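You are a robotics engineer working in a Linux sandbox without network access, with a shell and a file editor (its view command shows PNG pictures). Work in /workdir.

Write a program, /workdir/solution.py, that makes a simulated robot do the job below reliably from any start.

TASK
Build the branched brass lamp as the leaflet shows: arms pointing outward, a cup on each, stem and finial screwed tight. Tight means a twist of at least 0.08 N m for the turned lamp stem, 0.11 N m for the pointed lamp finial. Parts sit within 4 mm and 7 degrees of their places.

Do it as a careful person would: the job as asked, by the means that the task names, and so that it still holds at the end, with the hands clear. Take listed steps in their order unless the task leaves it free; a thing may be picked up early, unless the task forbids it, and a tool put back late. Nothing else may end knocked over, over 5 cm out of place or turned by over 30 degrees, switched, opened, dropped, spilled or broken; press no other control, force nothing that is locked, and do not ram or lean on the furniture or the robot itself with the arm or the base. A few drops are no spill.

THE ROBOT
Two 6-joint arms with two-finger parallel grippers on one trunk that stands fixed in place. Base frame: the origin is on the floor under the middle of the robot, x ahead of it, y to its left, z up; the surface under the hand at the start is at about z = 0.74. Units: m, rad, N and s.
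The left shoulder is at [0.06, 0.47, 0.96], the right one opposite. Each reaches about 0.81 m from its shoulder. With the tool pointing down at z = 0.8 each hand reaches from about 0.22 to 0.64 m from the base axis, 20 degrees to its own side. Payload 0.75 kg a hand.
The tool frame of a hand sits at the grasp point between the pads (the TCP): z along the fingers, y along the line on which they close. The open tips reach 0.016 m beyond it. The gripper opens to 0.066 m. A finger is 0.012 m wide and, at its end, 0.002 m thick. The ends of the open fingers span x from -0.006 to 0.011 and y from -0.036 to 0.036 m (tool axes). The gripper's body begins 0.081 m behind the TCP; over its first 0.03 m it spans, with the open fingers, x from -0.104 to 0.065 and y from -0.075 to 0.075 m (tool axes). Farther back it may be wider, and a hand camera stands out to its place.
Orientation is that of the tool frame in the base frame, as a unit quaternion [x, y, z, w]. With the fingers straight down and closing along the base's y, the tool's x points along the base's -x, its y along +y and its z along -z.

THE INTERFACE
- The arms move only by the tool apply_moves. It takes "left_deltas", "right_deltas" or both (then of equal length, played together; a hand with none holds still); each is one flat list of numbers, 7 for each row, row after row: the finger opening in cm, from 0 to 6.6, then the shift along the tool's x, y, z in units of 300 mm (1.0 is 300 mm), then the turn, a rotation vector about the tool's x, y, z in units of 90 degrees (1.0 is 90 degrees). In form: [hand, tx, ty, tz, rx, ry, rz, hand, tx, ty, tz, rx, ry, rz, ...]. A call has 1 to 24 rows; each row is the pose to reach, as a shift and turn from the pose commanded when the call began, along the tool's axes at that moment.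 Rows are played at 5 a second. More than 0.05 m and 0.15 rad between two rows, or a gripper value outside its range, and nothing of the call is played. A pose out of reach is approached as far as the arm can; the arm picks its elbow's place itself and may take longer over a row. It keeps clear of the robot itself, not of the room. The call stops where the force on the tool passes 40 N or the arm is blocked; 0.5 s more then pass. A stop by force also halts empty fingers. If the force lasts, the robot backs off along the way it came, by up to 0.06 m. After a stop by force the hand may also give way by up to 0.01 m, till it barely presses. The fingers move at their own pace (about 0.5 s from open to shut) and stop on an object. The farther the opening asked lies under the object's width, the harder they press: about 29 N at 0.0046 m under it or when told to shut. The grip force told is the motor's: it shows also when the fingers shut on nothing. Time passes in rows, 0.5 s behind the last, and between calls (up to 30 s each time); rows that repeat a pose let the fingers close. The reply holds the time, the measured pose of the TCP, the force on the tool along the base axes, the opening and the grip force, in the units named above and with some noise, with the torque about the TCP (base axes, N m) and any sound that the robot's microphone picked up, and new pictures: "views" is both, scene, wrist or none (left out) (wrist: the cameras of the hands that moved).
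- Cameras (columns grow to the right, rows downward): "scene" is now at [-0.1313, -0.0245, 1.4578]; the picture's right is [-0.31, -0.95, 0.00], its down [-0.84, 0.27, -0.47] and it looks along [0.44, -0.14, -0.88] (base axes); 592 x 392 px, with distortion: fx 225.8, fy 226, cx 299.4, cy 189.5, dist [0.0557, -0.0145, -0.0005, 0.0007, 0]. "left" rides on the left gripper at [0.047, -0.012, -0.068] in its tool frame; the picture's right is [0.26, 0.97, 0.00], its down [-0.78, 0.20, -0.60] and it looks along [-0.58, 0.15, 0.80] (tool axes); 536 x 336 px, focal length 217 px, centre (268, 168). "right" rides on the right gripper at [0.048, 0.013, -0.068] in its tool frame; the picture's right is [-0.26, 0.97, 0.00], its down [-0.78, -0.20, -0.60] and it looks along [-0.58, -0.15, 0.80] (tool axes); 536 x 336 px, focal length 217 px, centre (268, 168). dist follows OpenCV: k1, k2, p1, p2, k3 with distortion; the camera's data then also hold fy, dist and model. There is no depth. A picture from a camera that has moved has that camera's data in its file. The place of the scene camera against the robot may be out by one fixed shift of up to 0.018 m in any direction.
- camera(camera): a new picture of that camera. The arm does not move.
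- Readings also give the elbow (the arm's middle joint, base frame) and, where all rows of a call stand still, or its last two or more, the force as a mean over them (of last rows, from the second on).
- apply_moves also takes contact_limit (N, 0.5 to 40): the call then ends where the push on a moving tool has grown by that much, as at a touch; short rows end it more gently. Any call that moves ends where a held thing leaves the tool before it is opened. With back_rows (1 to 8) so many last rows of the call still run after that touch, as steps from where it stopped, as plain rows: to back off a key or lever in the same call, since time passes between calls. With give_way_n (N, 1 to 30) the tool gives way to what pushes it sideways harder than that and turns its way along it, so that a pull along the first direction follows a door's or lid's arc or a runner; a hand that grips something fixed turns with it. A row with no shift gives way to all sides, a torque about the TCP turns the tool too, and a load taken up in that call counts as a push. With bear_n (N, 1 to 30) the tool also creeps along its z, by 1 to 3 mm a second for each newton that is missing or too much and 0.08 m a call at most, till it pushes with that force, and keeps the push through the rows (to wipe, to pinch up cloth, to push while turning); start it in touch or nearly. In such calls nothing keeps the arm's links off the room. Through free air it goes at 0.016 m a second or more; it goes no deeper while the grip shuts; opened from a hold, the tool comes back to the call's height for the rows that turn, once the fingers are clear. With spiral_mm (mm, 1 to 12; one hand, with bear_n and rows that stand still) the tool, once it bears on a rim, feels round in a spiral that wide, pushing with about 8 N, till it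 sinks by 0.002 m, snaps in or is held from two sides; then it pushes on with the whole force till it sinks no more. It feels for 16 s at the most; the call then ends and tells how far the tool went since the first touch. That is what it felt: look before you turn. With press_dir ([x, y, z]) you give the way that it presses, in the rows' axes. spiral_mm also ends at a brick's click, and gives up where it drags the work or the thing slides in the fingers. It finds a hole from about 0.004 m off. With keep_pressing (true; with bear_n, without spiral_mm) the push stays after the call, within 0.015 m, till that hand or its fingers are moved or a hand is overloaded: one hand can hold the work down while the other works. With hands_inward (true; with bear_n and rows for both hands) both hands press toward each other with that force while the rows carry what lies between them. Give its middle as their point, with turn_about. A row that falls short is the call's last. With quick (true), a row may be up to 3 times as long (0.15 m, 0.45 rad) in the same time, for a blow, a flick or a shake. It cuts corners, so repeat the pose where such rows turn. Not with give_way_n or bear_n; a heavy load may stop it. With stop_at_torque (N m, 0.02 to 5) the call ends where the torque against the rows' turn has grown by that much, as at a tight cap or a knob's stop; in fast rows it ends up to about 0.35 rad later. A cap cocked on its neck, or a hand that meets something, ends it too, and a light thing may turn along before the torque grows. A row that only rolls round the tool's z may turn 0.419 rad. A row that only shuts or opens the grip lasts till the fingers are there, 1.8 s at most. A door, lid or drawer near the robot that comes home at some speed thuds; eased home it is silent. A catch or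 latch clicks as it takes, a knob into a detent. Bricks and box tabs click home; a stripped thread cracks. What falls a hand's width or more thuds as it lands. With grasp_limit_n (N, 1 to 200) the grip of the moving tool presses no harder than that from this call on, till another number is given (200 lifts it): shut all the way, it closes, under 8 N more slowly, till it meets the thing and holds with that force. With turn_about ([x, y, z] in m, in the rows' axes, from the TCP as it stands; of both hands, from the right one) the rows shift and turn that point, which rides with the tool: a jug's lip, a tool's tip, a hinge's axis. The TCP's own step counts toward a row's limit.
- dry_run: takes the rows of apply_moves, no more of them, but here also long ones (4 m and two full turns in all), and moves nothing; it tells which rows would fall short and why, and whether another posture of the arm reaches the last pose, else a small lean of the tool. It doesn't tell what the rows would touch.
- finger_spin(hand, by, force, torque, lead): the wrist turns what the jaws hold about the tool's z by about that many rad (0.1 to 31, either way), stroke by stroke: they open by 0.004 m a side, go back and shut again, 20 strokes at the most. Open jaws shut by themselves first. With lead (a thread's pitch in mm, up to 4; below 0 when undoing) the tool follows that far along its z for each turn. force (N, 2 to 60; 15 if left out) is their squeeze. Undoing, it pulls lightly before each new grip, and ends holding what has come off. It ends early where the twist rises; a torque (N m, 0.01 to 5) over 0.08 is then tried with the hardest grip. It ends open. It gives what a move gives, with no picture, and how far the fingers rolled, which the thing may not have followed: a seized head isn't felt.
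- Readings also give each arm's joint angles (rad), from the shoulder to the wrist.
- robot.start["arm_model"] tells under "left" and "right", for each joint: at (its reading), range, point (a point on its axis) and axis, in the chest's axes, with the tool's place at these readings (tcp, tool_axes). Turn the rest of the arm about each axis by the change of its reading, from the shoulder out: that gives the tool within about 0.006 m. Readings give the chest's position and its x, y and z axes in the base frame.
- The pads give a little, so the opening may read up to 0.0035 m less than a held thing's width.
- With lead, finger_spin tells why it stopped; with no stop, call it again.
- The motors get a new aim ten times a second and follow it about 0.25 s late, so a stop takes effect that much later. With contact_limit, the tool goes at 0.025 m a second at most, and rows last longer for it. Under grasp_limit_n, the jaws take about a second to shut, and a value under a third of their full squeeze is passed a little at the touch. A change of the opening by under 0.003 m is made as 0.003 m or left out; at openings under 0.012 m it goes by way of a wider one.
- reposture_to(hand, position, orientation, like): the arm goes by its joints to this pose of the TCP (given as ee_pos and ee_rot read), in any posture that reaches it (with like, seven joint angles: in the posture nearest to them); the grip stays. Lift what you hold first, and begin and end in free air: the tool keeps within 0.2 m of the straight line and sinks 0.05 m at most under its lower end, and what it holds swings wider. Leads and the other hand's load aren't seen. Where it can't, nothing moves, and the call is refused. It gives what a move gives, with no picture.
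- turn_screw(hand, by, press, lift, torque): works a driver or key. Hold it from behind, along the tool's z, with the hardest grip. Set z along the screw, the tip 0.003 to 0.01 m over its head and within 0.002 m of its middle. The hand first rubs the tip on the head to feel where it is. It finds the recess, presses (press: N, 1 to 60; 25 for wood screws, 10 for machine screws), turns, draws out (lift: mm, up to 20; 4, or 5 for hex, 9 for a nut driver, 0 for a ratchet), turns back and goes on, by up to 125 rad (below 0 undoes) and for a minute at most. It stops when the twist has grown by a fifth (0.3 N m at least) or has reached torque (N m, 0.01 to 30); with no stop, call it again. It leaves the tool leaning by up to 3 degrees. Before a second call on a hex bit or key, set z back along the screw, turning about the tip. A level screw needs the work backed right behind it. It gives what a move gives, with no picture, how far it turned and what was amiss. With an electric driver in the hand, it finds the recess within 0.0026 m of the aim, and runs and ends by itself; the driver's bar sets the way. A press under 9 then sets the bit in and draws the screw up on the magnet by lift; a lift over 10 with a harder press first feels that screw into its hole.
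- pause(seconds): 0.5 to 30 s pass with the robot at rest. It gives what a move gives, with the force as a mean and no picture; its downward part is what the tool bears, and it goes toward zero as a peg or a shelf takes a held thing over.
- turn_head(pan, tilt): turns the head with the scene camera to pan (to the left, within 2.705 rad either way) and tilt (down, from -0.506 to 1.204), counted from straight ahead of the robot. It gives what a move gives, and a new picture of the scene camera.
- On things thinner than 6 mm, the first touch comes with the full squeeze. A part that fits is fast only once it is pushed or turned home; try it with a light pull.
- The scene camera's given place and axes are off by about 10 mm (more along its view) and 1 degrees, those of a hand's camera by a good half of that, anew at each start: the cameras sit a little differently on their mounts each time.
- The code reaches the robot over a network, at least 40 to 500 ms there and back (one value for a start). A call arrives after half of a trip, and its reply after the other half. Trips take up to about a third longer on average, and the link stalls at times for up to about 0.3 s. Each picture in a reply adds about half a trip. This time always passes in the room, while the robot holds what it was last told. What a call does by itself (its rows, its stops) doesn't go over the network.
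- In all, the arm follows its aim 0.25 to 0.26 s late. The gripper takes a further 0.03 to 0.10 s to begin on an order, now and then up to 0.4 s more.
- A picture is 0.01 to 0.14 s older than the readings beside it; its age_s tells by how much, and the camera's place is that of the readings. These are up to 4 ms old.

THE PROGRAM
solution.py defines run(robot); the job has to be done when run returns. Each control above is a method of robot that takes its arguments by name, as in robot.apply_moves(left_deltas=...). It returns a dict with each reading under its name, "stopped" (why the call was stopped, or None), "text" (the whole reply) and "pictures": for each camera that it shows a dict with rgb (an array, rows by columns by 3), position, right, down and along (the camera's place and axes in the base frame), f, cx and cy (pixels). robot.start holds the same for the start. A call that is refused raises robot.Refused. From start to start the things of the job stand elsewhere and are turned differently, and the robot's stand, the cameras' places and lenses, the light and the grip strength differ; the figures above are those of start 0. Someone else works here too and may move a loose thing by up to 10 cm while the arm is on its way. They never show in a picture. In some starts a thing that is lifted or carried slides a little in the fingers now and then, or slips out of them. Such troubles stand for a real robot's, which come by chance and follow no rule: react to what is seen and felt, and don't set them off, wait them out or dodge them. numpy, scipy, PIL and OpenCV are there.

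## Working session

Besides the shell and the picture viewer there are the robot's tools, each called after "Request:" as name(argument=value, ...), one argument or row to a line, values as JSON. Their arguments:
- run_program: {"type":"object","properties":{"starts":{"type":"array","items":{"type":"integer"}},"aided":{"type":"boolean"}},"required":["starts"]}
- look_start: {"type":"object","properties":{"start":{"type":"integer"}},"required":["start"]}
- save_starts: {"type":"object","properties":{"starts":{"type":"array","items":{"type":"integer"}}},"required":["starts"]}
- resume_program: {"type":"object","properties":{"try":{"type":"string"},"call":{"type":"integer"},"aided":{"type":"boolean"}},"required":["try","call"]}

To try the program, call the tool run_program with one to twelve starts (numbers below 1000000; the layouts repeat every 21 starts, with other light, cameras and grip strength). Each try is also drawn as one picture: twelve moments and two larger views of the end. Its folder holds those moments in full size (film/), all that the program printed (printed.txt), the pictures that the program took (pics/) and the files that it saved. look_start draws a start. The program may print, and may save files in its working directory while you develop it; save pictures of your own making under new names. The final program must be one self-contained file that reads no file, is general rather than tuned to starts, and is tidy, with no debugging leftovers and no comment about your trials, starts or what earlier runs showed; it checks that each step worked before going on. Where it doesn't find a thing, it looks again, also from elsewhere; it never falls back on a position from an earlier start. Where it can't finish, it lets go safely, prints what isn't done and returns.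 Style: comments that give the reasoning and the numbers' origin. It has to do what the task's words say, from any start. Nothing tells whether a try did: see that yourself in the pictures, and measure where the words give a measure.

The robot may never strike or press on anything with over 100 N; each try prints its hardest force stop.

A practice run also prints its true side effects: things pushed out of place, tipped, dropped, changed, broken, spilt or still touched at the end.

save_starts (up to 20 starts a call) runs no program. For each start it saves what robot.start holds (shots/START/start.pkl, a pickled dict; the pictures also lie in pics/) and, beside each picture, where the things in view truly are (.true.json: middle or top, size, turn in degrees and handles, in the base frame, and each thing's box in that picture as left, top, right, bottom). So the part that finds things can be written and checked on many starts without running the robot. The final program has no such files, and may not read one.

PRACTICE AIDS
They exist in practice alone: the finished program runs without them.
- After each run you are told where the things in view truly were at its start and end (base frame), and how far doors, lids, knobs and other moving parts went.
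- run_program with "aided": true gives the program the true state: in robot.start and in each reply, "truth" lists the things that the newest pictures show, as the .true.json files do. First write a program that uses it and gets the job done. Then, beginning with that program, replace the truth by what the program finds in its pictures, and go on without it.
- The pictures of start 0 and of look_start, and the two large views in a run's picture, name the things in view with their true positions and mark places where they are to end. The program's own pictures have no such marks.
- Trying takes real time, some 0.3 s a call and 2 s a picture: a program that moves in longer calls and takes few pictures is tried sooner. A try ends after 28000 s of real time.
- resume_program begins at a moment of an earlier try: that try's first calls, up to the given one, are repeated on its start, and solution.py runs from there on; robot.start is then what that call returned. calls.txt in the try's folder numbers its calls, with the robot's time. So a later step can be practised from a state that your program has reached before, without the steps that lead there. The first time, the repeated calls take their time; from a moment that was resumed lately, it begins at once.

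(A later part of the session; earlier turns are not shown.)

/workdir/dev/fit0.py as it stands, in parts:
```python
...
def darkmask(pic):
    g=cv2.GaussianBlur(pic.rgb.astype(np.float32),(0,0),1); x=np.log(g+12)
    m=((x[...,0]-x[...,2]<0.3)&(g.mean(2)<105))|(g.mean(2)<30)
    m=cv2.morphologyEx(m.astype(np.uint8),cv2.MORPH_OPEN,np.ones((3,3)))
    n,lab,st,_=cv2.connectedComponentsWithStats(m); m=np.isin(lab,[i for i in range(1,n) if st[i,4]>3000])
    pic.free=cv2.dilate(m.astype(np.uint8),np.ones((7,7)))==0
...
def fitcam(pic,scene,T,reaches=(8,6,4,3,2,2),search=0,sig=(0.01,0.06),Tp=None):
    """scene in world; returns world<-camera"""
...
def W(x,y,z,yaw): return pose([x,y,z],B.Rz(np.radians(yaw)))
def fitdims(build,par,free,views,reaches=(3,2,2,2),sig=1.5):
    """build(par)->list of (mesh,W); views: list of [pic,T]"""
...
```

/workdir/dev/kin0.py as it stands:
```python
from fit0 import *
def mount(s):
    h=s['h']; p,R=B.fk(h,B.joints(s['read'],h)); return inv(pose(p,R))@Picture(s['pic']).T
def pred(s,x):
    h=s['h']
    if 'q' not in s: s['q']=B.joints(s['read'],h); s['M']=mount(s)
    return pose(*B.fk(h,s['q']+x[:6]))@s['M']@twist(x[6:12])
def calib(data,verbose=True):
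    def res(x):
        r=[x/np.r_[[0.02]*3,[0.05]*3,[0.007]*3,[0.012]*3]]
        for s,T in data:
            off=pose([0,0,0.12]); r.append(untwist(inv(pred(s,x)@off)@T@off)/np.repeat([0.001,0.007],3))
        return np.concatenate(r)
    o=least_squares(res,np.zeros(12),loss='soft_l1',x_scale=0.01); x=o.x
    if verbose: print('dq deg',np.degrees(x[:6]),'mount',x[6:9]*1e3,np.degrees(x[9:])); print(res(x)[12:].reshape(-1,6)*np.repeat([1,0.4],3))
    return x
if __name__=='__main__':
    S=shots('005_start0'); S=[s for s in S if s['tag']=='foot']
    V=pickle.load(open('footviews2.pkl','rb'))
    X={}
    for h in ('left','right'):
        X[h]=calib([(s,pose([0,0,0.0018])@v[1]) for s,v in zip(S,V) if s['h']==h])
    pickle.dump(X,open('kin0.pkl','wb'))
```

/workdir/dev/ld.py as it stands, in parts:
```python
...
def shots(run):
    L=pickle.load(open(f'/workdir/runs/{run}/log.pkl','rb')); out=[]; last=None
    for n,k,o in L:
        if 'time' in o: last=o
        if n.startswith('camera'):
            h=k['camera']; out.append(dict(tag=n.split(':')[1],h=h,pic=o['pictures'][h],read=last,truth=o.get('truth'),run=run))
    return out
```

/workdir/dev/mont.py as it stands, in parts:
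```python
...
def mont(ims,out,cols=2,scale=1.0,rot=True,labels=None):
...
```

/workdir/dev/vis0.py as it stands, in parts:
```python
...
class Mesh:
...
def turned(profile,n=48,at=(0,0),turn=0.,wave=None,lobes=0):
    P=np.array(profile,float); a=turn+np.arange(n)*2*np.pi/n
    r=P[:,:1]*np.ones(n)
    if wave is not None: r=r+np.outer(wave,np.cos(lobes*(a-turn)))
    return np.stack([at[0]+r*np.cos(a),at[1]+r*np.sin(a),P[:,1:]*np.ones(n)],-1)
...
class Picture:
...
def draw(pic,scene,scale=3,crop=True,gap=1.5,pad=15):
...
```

View /workdir/view/a.png

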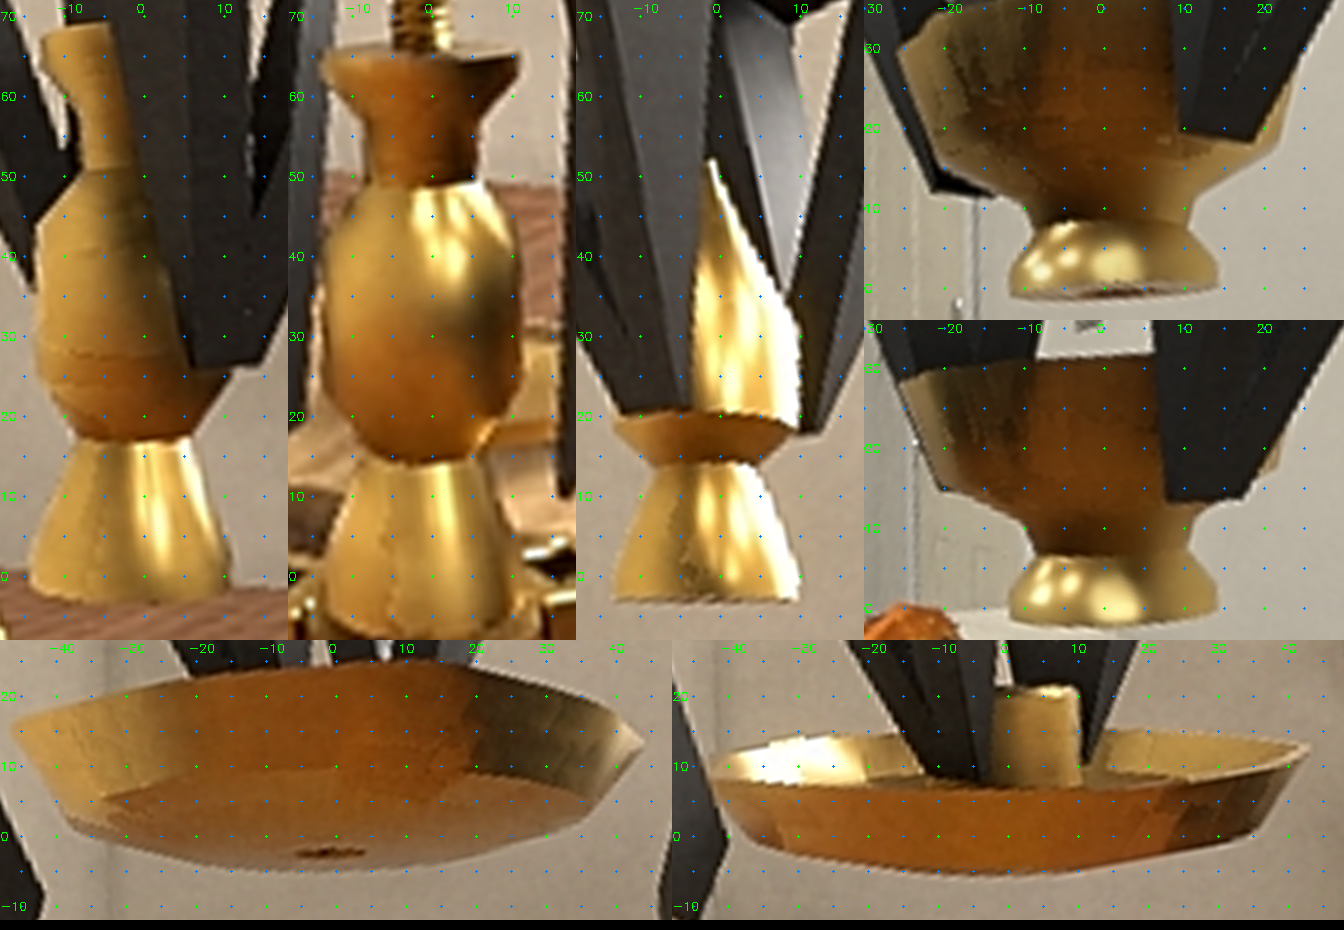

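```bash
cd /workdir/dev; cat > m_parts.py <<'E'
from kin0 import *
from scipy.interpolate import CubicSpline
X=pickle.load(open('kin0.pkl','rb'))
def views_of(run,idx,name,pick=None):
    S=shots(run); V=[]
    for i in idx:
        s=S[i]; T=pred(s,X[s['h']]); pic=Picture(s['pic']); darkmask(pic)
        ts=[t for t in s['truth'] if name in t['name']]
        t=(pick or (lambda ts:max(ts,key=lambda t:t['centre'][2])))(ts)
        Wd=W(*(np.array(t['centre'])-[0,0,t['size'][2]/2]),t['yaw']); V.append([pic,inv(Wd)@T])
    return V
def prof(p,key,n): return [(p[f'{key}r{i}'],p[f'{key}z{i}']) for i in range(n)]
def pack(key,P): return {f'{key}{a}{i}':v for i,q in enumerate(P) for a,v in zip('rz',q)}
I=np.eye(4)
def fit(build,par,free,V,name,show,search=8):
    for v in V: v[1],q=fitcam(v[0],build(par),v[1],search=search,sig=(0.003,0.015),reaches=(4,3,2,2))
    par=fitdims(build,par,free,V,(3,2,2,2,2),sig=1.0)
    return par,[draw(V[i][0],[(m,inv(V[i][1])@w) for m,w in build(par)],-390,gap=2.5,pad=6) for i in show]
if __name__=='__main__':
    ims=[]
    stem=lambda p:[(Mesh(turned([(0,0)]+prof(p,'',10)+[(p['rod'],p['z9']),(p['rod'],99),(p['rod']-1,100),(0,100)],40),sharp=50),I)]
    par=dict(pack('',[(12.5,0),(12.3,3),(7.7,17),(12.5,27),(12.5,40),(11,46),(7,52),(7.3,59),(12.3,64.5),(12.5,67)]),rod=3.9)
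    V=views_of('005_start0',(8,9,10),'turned')+views_of('008_start0',(0,5),'turned')+views_of('006_start0',(7,8,9,10),'turned')
    par,im=fit(stem,par,[k for k in par if k not in('z0','r4')],V,'stem',(1,4,6,8)); ims+=im
    fin=lambda p:[(Mesh(turned([(0,0)]+prof(p,'',7)+[(0,54)],40),sharp=50),I)]
    par=pack('',[(11.5,0),(11,4),(6.5,16),(11.5,21.5),(11.5,32),(6,43),(0.8,54)])
    V=views_of('005_start0',(8,11,12),'finial')+views_of('017_start0',(11,12,14,15,16,18),'finial')
    par,im=fit(fin,par,[k for k in par if k not in('z0','z6','z5')],V,'fin',(1,3,5,7)); ims+=im
    def cup(p):
        P=[(0,0)]+prof(p,'',6)+[(p['r5']-p['t'],p['z5']),(p['r4']-p['t'],p['z4']+1),(0,14)]
        return [(Mesh(turned(P,48,turn=np.radians(p['ph']),wave=[0,0,0,0,0,p['w4'],p['w5'],p['w5'],p['w4'],0],lobes=12),sharp=50),I)]
    near=lambda ts:max(ts,key=lambda t:t['centre'][1]+10*t['centre'][2])
    par=dict(pack('',[(13,0),(13,2),(9.8,7.5),(10.5,11),(20.5,17),(23.7,30)]),t=2,w4=0.,w5=0.,ph=0)
    V=views_of('018_start0',(0,1,2,3,4,5),'cup',near)+views_of('005_start0',(32,),'cup',near)
    par,im=fit(cup,par,[k for k in par if k not in('z0','z5','ph')],V,'cup',(0,1,4,6)); ims+=im
    def dish(p):
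        P=[(0,0),(12,0),(p['r1'],p['z1']),(p['r2'],p['z2']),(p['r2']-p['t'],p['z2']),(p['r3'],p['z3']),(p['rb'],p['zb']),(p['rb'],22),(p['rh'],22),(p['rh'],10),(0,10)]
        a=np.arange(60)*2*np.pi/60; rings=turned(P,60,turn=np.radians(p['ph']))
        k=p['w1']*np.cos(5*a)+p['w2']*np.cos(10*a)
        for i in (3,4): rings[i,:,:2]*=(1+k/P[i][0])[:,None]
        return [(Mesh(rings,sharp=50),I)]
    par=dict(r1=36,z1=4.5,r2=41,z2=15,t=2,r3=33,z3=6.5,rb=11,zb=5,rh=4.4,w1=0,w2=0,ph=0)
    V=views_of('005_start0',(13,14),'dish')+views_of('017_start0',(1,2,3,4,5,6,10),'dish')
    par,im=fit(dish,par,[k for k in par if k not in('ph',)],V,'dish',(0,1,3,6)); ims+=im
    mont(ims,'/workdir/view/a.png',4,1)
E
python3 m_parts.py
```

```text
r0=12.25(0.11)  r1=12.39(0.08)  z1=3.02(0.51)  r2=6.93(0.19)  z2=18.11(0.23)  r3=12.25(0.08)  z3=25.91(0.26)  z4=40.58(0.80)  r5=12.21(0.11)  z5=44.74(0.33)  r6=6.92(0.10)  z6=51.57(0.43)  r7=7.42(0.26)  z7=58.37(0.40)  r8=12.33(0.07)  z8=64.02(0.18)  r9=12.47(0.07)  z9=67.20(0.14)  rod=3.83(0.02)  inl 0.81
r0=11.33(0.09)  r1=11.27(0.11)  z1=3.08(0.47)  r2=6.12(0.16)  z2=16.25(0.16)  r3=11.29(0.08)  z3=20.94(0.18)  r4=11.51(0.09)  z4=32.74(0.20)  r5=5.94(0.09)  r6=0.92(0.06)  inl 0.83
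r0=13.18(0.23)  r1=13.33(0.33)  z1=2.50(0.53)  r2=9.71(0.22)  z2=7.85(0.14)  r3=10.77(0.37)  z3=11.66(0.40)  r4=21.32(0.17)  z4=18.06(0.12)  r5=24.73(0.19)  t=1.78(0.04)  w4=-0.00(0.06)  w5=0.68(0.03)  inl 0.63
r1=35.12(0.44)  z1=4.81(0.21)  r2=40.50(0.36)  z2=13.94(0.11)  t=1.95(0.03)  r3=33.00(1.00)  z3=6.50(1.00)  rb=10.78(0.10)  zb=3.91(0.25)  rh=4.21(0.05)  w1=-0.03(0.02)  w2=0.08(0.02)  inl 0.54
```

View /workdir/view/a.png

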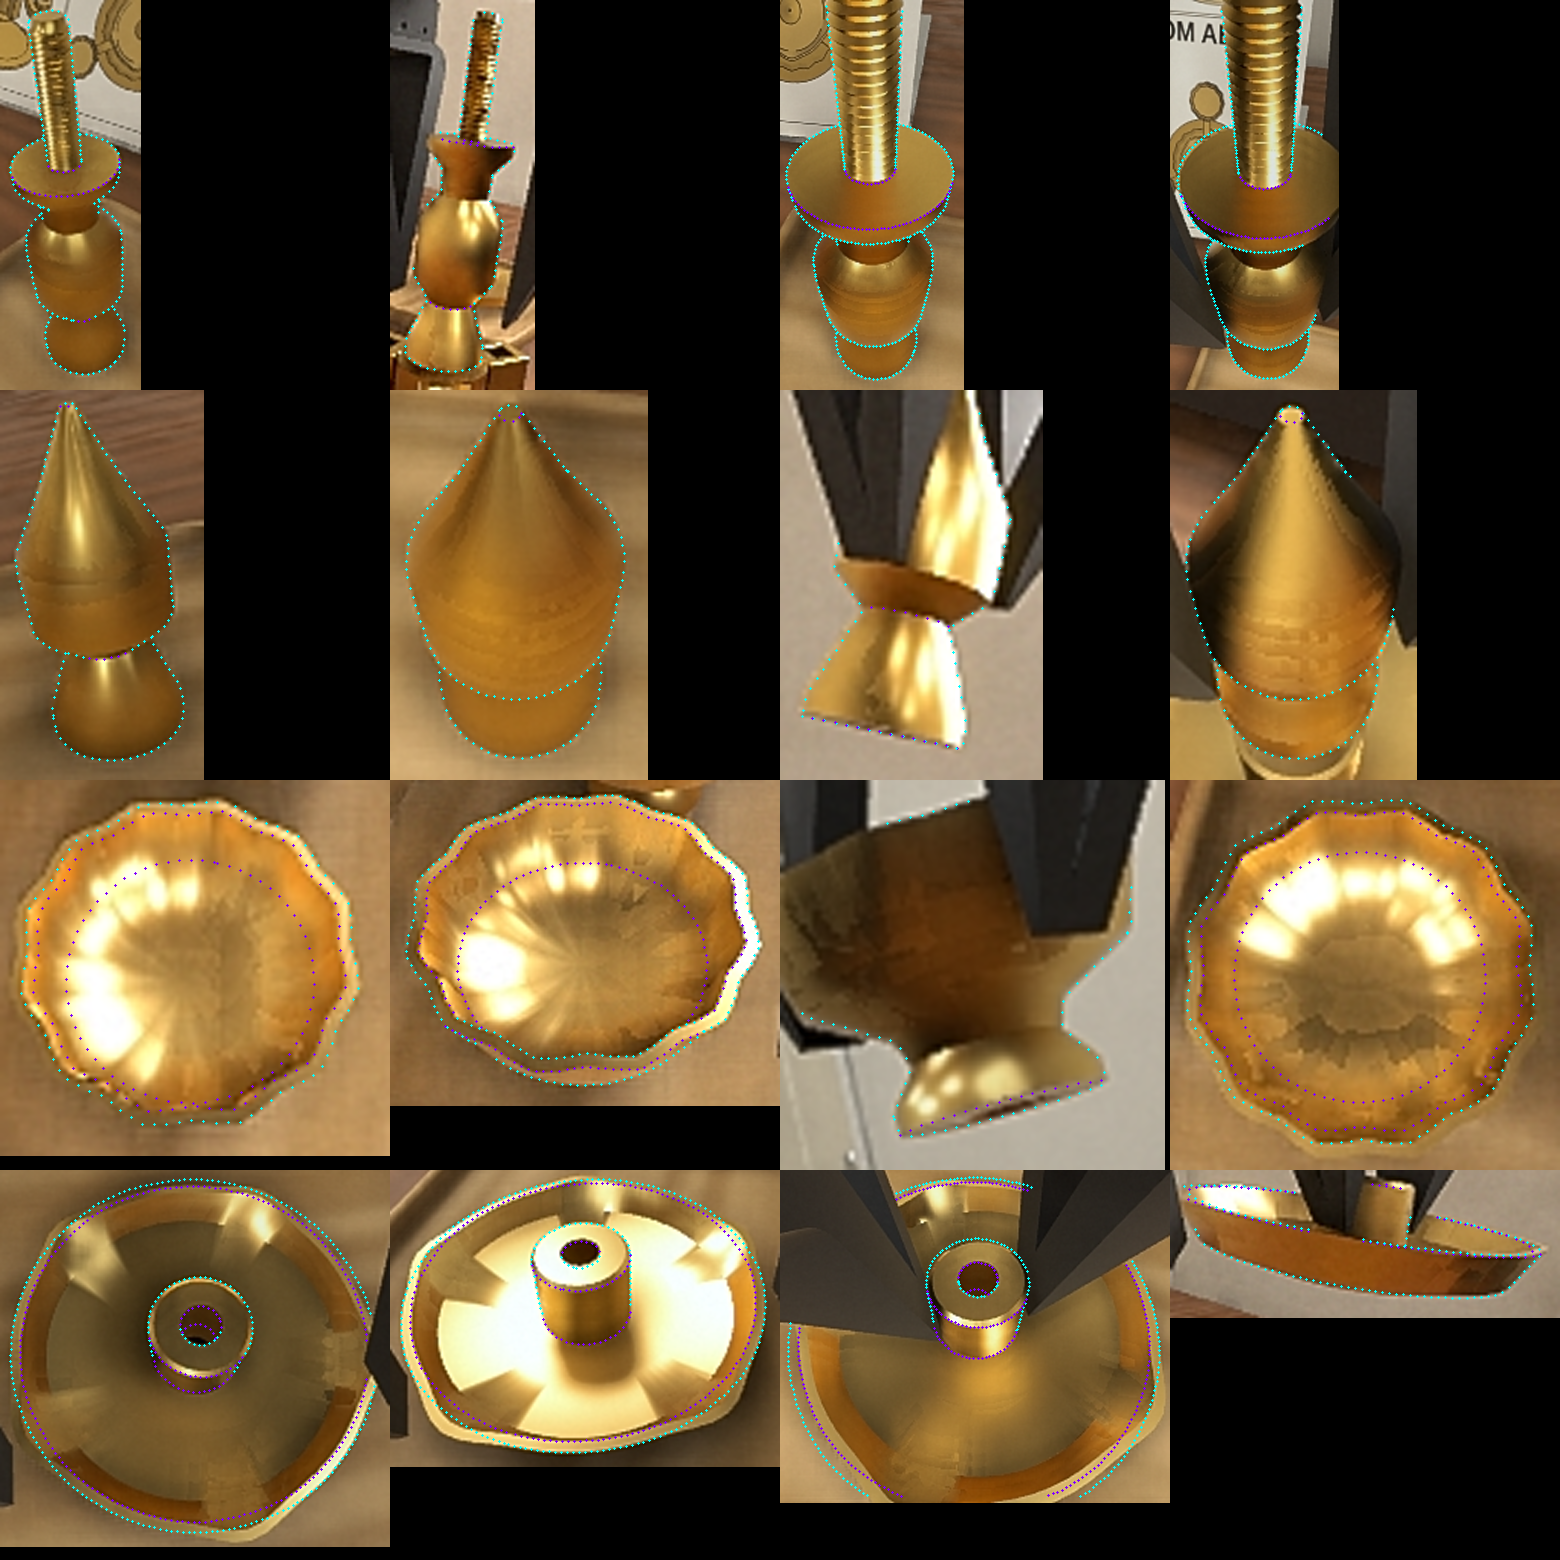

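```bash
cd /workdir/dev && ls -la && cat p1_geom.py && cat p2_arm.py
```

```text
total 84636
drwxr-xr-x 2 agent agent     4096 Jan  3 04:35 .
drwxr-xr-x 8 agent agent     4096 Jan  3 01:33 ..
-rw-r--r-- 1 agent agent     4353 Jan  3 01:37 base.py
-rw-r--r-- 1 agent agent     1579 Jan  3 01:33 e1.py
-rw-r--r-- 1 agent agent     1351 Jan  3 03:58 e10.py
-rw-r--r-- 1 agent agent     2963 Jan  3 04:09 e11.py
-rw-r--r-- 1 agent agent     1082 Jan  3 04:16 e12.py
-rw-r--r-- 1 agent agent     1824 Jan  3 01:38 e2.py
-rw-r--r-- 1 agent agent     1978 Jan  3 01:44 e3.py
-rw-r--r-- 1 agent agent     1225 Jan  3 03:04 e4.py
-rw-r--r-- 1 agent agent      883 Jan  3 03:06 e5.py
-rw-r--r-- 1 agent agent      560 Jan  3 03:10 e6.py
-rw-r--r-- 1 agent agent      847 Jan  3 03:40 e7.py
-rw-r--r-- 1 agent agent      537 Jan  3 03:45 e8.py
-rw-r--r-- 1 agent agent      639 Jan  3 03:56 e9.py
-rw-r--r-- 1 agent agent     5643 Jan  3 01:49 fit0.py
-rw-r--r-- 1 agent agent 43230402 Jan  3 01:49 footviews.pkl
-rw-r--r-- 1 agent agent 43230402 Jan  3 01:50 footviews2.pkl
-rw-r--r-- 1 agent agent      389 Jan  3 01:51 kin0.pkl
-rw-r--r-- 1 agent agent     1076 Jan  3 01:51 kin0.py
-rw-r--r-- 1 agent agent      440 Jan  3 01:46 ld.py
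-rw-r--r-- 1 agent agent     1599 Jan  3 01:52 m_fing.py
-rw-r--r-- 1 agent agent     1418 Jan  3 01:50 m_foot.py
-rw-r--r-- 1 agent agent     3184 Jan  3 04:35 m_parts.py
-rw-r--r-- 1 agent agent      140 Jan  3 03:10 mk.sh
-rw-r--r-- 1 agent agent      761 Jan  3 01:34 mont.py
-rw-r--r-- 1 agent agent     4422 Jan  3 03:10 p1_geom.py
-rw-r--r-- 1 agent agent     6450 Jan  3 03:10 p2_arm.py
-rw-r--r-- 1 agent agent      642 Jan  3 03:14 sh.py
-rw-r--r-- 1 agent agent     2123 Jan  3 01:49 t1.py
-rw-r--r-- 1 agent agent      972 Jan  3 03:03 t10.py
-rw-r--r-- 1 agent agent      230 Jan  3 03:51 t11.py
-rw-r--r-- 1 agent agent      344 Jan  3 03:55 t12.py
-rw-r--r-- 1 agent agent      909 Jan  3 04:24 t13.py
-rw-r--r-- 1 agent agent      824 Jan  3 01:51 t2.py
-rw-r--r-- 1 agent agent      385 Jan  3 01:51 t3.py
-rw-r--r-- 1 agent agent      550 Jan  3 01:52 t4.py
-rw-r--r-- 1 agent agent      960 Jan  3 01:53 t5.py
-rw-r--r-- 1 agent agent      808 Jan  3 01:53 t6.py
-rw-r--r-- 1 agent agent     4057 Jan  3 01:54 t7.py
-rw-r--r-- 1 agent agent      588 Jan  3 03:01 t8.py
-rw-r--r-- 1 agent agent      922 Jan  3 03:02 t9.py
-rw-r--r-- 1 agent agent     6111 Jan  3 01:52 vis0.py
-rw-r--r-- 1 agent agent     4400 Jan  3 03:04 x0.py
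-rw-r--r-- 1 agent agent     2611 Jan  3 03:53 x1.py
import cv2
import numpy as np
from scipy.spatial.transform import Rotation

# ----------------------------------------------------------------------------
# Poses: 4 x 4 matrices, in metres and radians
# ----------------------------------------------------------------------------

MM = 0.001
DEG = np.pi / 180
UP = np.array([0.0, 0.0, 1.0])
FINGERS_DOWN = np.diag([-1.0, 1.0, -1.0])


def turn(vector):
    return Rotation.from_rotvec(vector).as_matrix()


def turn_y(angle):
    c, s = np.cos(angle), np.sin(angle)
    return np.array([[c, 0, s], [0, 1, 0], [-s, 0, c]])


def turn_z(angle):
    c, s = np.cos(angle), np.sin(angle)
    return np.array([[c, -s, 0], [s, c, 0], [0, 0, 1]])


def turn_of(matrix):
    return Rotation.from_matrix(matrix).as_rotvec()


def pose(place=(0, 0, 0), axes=np.eye(3)):
    T = np.eye(4)
    T[:3, :3], T[:3, 3] = axes, place
    return T


def inverse(T):
    return pose(-T[:3, :3].T @ T[:3, 3], T[:3, :3].T)


def carry(T, points):
    return np.asarray(points) @ T[:3, :3].T + T[:3, 3]


def twist(six):
    return pose(six[:3], turn(six[3:]))


def untwist(T):
    return np.r_[T[:3, 3], turn_of(T[:3, :3])]


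def unit(v):
    return v / np.maximum(np.linalg.norm(v, axis=-1, keepdims=True), 1e-12)


def wrap(angle, period=2 * np.pi):
    return (angle + period / 2) % period - period / 2


def bearing(v):
    return np.arctan2(v[1], v[0])


def heading(angle):
    return np.array([np.cos(angle), np.sin(angle), 0.0])


def raised(T, height):
    return pose(UP * height) @ T


def upright(place, yaw):
    return pose(place, turn_z(yaw))


def hand_pose(place, yaw, lean=0.0, toward=None):
    """The fingers point down, the camera looks along yaw, and the tips swing by lean to `toward`."""
    swing = turn(np.cross(heading(yaw if toward is None else toward), UP) * lean)
    return pose(place, swing @ turn_z(yaw) @ FINGERS_DOWN)


# ----------------------------------------------------------------------------
# Kinematics: the link lengths and joint ranges are those of the robot's arm model
# ----------------------------------------------------------------------------

SHOULDER = {"left": np.array([0.06, 0.47, 0.96]), "right": np.array([0.06, -0.47, 0.96])}
SENSE = {"left": -1.0, "right": 1.0}  # the left arm counts its three rolls the other way
UPPER_ARM = np.array([0.05955, 0.0, 0.3])
FOREARM = 0.3
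WRIST_TO_TCP = 0.1997
JOINT_LOW = np.array([-3.054, -1.815, 0.035, -3.054, -1.832, -3.054])
JOINT_HIGH = np.array([3.054, 1.221, 3.106, 3.054, 2.199, 3.054])


def forward(side, q):
    s = SENSE[side]
    upper = turn_z(s * q[0]) @ turn_y(q[1])
    fore = upper @ turn_y(q[2])
    tool = fore @ turn_z(s * q[3]) @ turn_y(q[4]) @ turn_z(s * q[5])
    return pose(SHOULDER[side] + upper @ UPPER_ARM + fore[:, 2] * FOREARM + tool[:, 2] * WRIST_TO_TCP, tool)


def backward(side, T):
    """The joint angles for a pose, with the elbow up; None beyond the arm's length."""
    s = SENSE[side]
    wrist = T[:3, 3] - T[:3, 2] * WRIST_TO_TCP - SHOULDER[side]
    upper, crook = np.linalg.norm(UPPER_ARM), np.arctan2(UPPER_ARM[0], UPPER_ARM[2])
    cosine = (wrist @ wrist - upper**2 - FOREARM**2) / (2 * upper * FOREARM)
    if abs(cosine) > 1:
        return None
    bend = np.arccos(cosine)
    pitch = (np.arctan2(np.hypot(*wrist[:2]), wrist[2])
             - np.arctan2(FOREARM * np.sin(bend), upper + FOREARM * cosine))
    W = (turn_z(bearing(wrist)) @ turn_y(pitch + bend)).T @ T[:3, :3]
    return np.array([s * bearing(wrist), pitch - crook, bend + crook, s * np.arctan2(W[1, 2], W[0, 2]),
                     np.arccos(np.clip(W[2, 2], -1, 1)), s * np.arctan2(W[2, 1], -W[2, 0])])


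def jacobian(side, q):
    """How the tool moves along and about its own axes for each joint."""
    back = inverse(forward(side, q))
    return np.array([untwist(back @ forward(side, q + 1e-6 * e)) / 1e-6 for e in np.eye(6)]).T


def read_joints(reply, side):
    """The joint readings come rounded to 1 mrad; the pose reading, rounded to 0.1 mm, refines them."""
    q = np.delete(reply[side + "_joint angles"], 2)
    told = pose(reply[side + "_ee_pos"], Rotation.from_quat(reply[side + "_ee_rot"]).as_matrix())
    weight = np.repeat([1 / 1e-4, 1 / 7e-4], 3)
    A = np.vstack([jacobian(side, q) * weight[:, None], np.eye(6) / 4e-4])
    b = np.r_[untwist(inverse(forward(side, q)) @ told) * weight, np.zeros(6)]
    return q + np.linalg.lstsq(A, b, rcond=None)[0]


# ----------------------------------------------------------------------------
# Moving the arms
# ----------------------------------------------------------------------------

class Trouble(Exception):
    """A step did not go as planned; the text says what was seen or felt."""


class Link:
    """Passes calls to the robot and keeps the newest readings."""

    def __init__(self, robot):
        self.robot, self.reply = robot, robot.start

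    def call(self, name, **arguments):
        try:
            reply = getattr(self.robot, name)(**arguments)
        except self.robot.Refused as refusal:
            raise Trouble(f"{name} was refused: {refusal}")
        if "left_ee_pos" in reply:
            self.reply = reply
        return reply


OPEN = 66 * MM

# A moving joint trails its command by its friction over its stiffness (rad, measured on both arms).
# Commands lead by that much, or a lift would first swing sideways until the shoulder breaks loose.
TRAIL = np.array([2.2, 14.0, 7.5, 3.5, 3.0, 3.0]) * 1e-3


class Arm:
    """One arm. Poses are true ones: the motors' readings plus the offsets that the cameras found."""

    def __init__(self, link, side):
        self.link, self.side = link, side
        self.offset = np.zeros(6)
        self.command = self.reading  # the robot doesn't tell its command, so it is tracked here
        self.opening = OPEN
        self.squeeze = 200.0

    @property
    def reading(self):
        return read_joints(self.link.reply, self.side)

    @property
    def pose(self):
        return forward(self.side, self.reading + self.offset)

    @property
    def width(self):
        return self.link.reply[self.side + "_gripper_width"]

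    def joints_for(self, T):
        q = backward(self.side, T)
        if q is None or (q - self.offset < JOINT_LOW + 0.03).any() or (q - self.offset > JOINT_HIGH - 0.03).any():
            raise Trouble(f"the {self.side} hand can't reach {np.round(T[:3, 3], 3)}")
        return q - self.offset

    def reaches(self, *poses, bend=0.45):
        """Whether all poses are reached with a bent elbow and wrist; stretched, the arm is hard to steer."""
        try:
            return all(q[2] > bend + 0.2 and q[4] > 0.3 and abs(q[3]) < 1.9 for q in map(self.joints_for, poses))
        except Trouble:
            return False

    def line(self, start, end, step):
        """Joint angles along a straight line; the wrist rolls the way round that its range allows."""
        qa, qb = backward(self.side, start), self.joints_for(end) + self.offset
        roll = SENSE[self.side] * (qb[5] - qa[5])
        roll *= abs(roll) > 1.5
        shift = end[:3, 3] - start[:3, 3]
        swing = turn_of(start[:3, :3].T @ end[:3, :3] @ turn_z(-roll))
        n = int(max(np.linalg.norm(shift) / step, (np.linalg.norm(swing) + abs(roll)) / min(0.11, 8 * step))) + 1
        return [self.joints_for(pose(start[:3, 3] + shift * f, start[:3, :3] @ turn(swing * f) @ turn_z(roll * f)))
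                for f in np.arange(1, n + 1) / n]

    def apply(self, rows, **options):
        deltas = [float(x) for row in rows for x in (self.opening * 100, *row[:3] / 0.3, *row[3:] / (np.pi / 2))]
        return self.link.call("apply_moves", **{self.side + "_deltas": deltas}, **options)

    def follow(self, path, **options):
        """Plays a path of joint angles, and learns from where the arm ends where its command must lie."""
        start = before = self.reading
        slack, way, commands = np.zeros(6), np.zeros(6), []
        for q in path:
            # A joint is pushed only once its path has gone 2 mrad that way.
            slack = np.clip(slack + q - before, -0.002, 0.002)
            way = np.where(abs(slack) > 0.0019, np.sign(slack), way)
            commands.append(q + way * TRAIL)
            before = q
        for first in range(0, len(commands), 24):
            back = inverse(forward(self.side, self.command))
            part = commands[first:first + 24]
            reply = self.apply([untwist(back @ forward(self.side, q)) for q in part], **options)
            if reply["stopped"]:
                self.command = self.reading
                return reply["stopped"]
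            self.command = part[-1]
        now = self.reading
        lead = self.command - now
        moved = (way != 0) & (abs(now - start) + np.ptp(path, axis=0) > 0.008)
        self.command = self.command - 0.8 * (lead - np.where(moved, way * TRAIL, np.clip(lead, -TRAIL, TRAIL)))
        return None

    def move(self, *poses, step=28 * MM):
        """Goes through the poses in straight lines, by `step` a row."""
        path, at = [], self.pose
        for T in poses:
            path += self.line(at, T, step)
            at = T
        stopped = self.follow(path)
        if stopped:
            raise Trouble(f"the {self.side} arm was stopped: {stopped}")

    def settle(self, goal, rise=15 * MM, within=0.8 * MM, tries=4):
        """Comes to rest at the goal. Small corrections drown in stick and slip, so each try
        backs off by `rise` and runs in again, with every joint coming from the same side."""
        q = self.joints_for(goal)
        away = self.joints_for(raised(goal, rise)) - q
        away[[0, 3, 5]] = 0.008, 0.012, 0.012
        for _ in range(tries):
            start = forward(self.side, q + away + self.offset)
            stopped = self.follow(self.line(self.pose, start, 15 * MM) + [q + away * f for f in (1, .7, .45, .25, .1, 0, 0)])
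            if stopped:
                raise Trouble(f"the {self.side} arm was stopped: {stopped}")
            miss = self.pose[:3, 3] - goal[:3, 3]
            if np.hypot(*miss[:2]) < within and abs(miss[2]) < 2.5 * within:
                break
        return miss

    def grip(self, opening, squeeze=200.0):
        self.opening = opening
        options = {} if squeeze == self.squeeze else {"grasp_limit_n": squeeze}
        self.squeeze = squeeze
        self.apply([np.zeros(6)] * 2, **options)
        return self.width

    def work(self, name, **arguments):
        """A call in which the robot steers the hand itself, after which the command lies where the hand is."""
        reply = self.link.call(name, hand=self.side, **arguments)
        self.command = self.reading
        return reply

    def bear(self, force, rows=(np.zeros(6),) * 5, **options):
        reply = self.apply(rows, bear_n=force, **options)
        self.command = self.reading
        return reply
```

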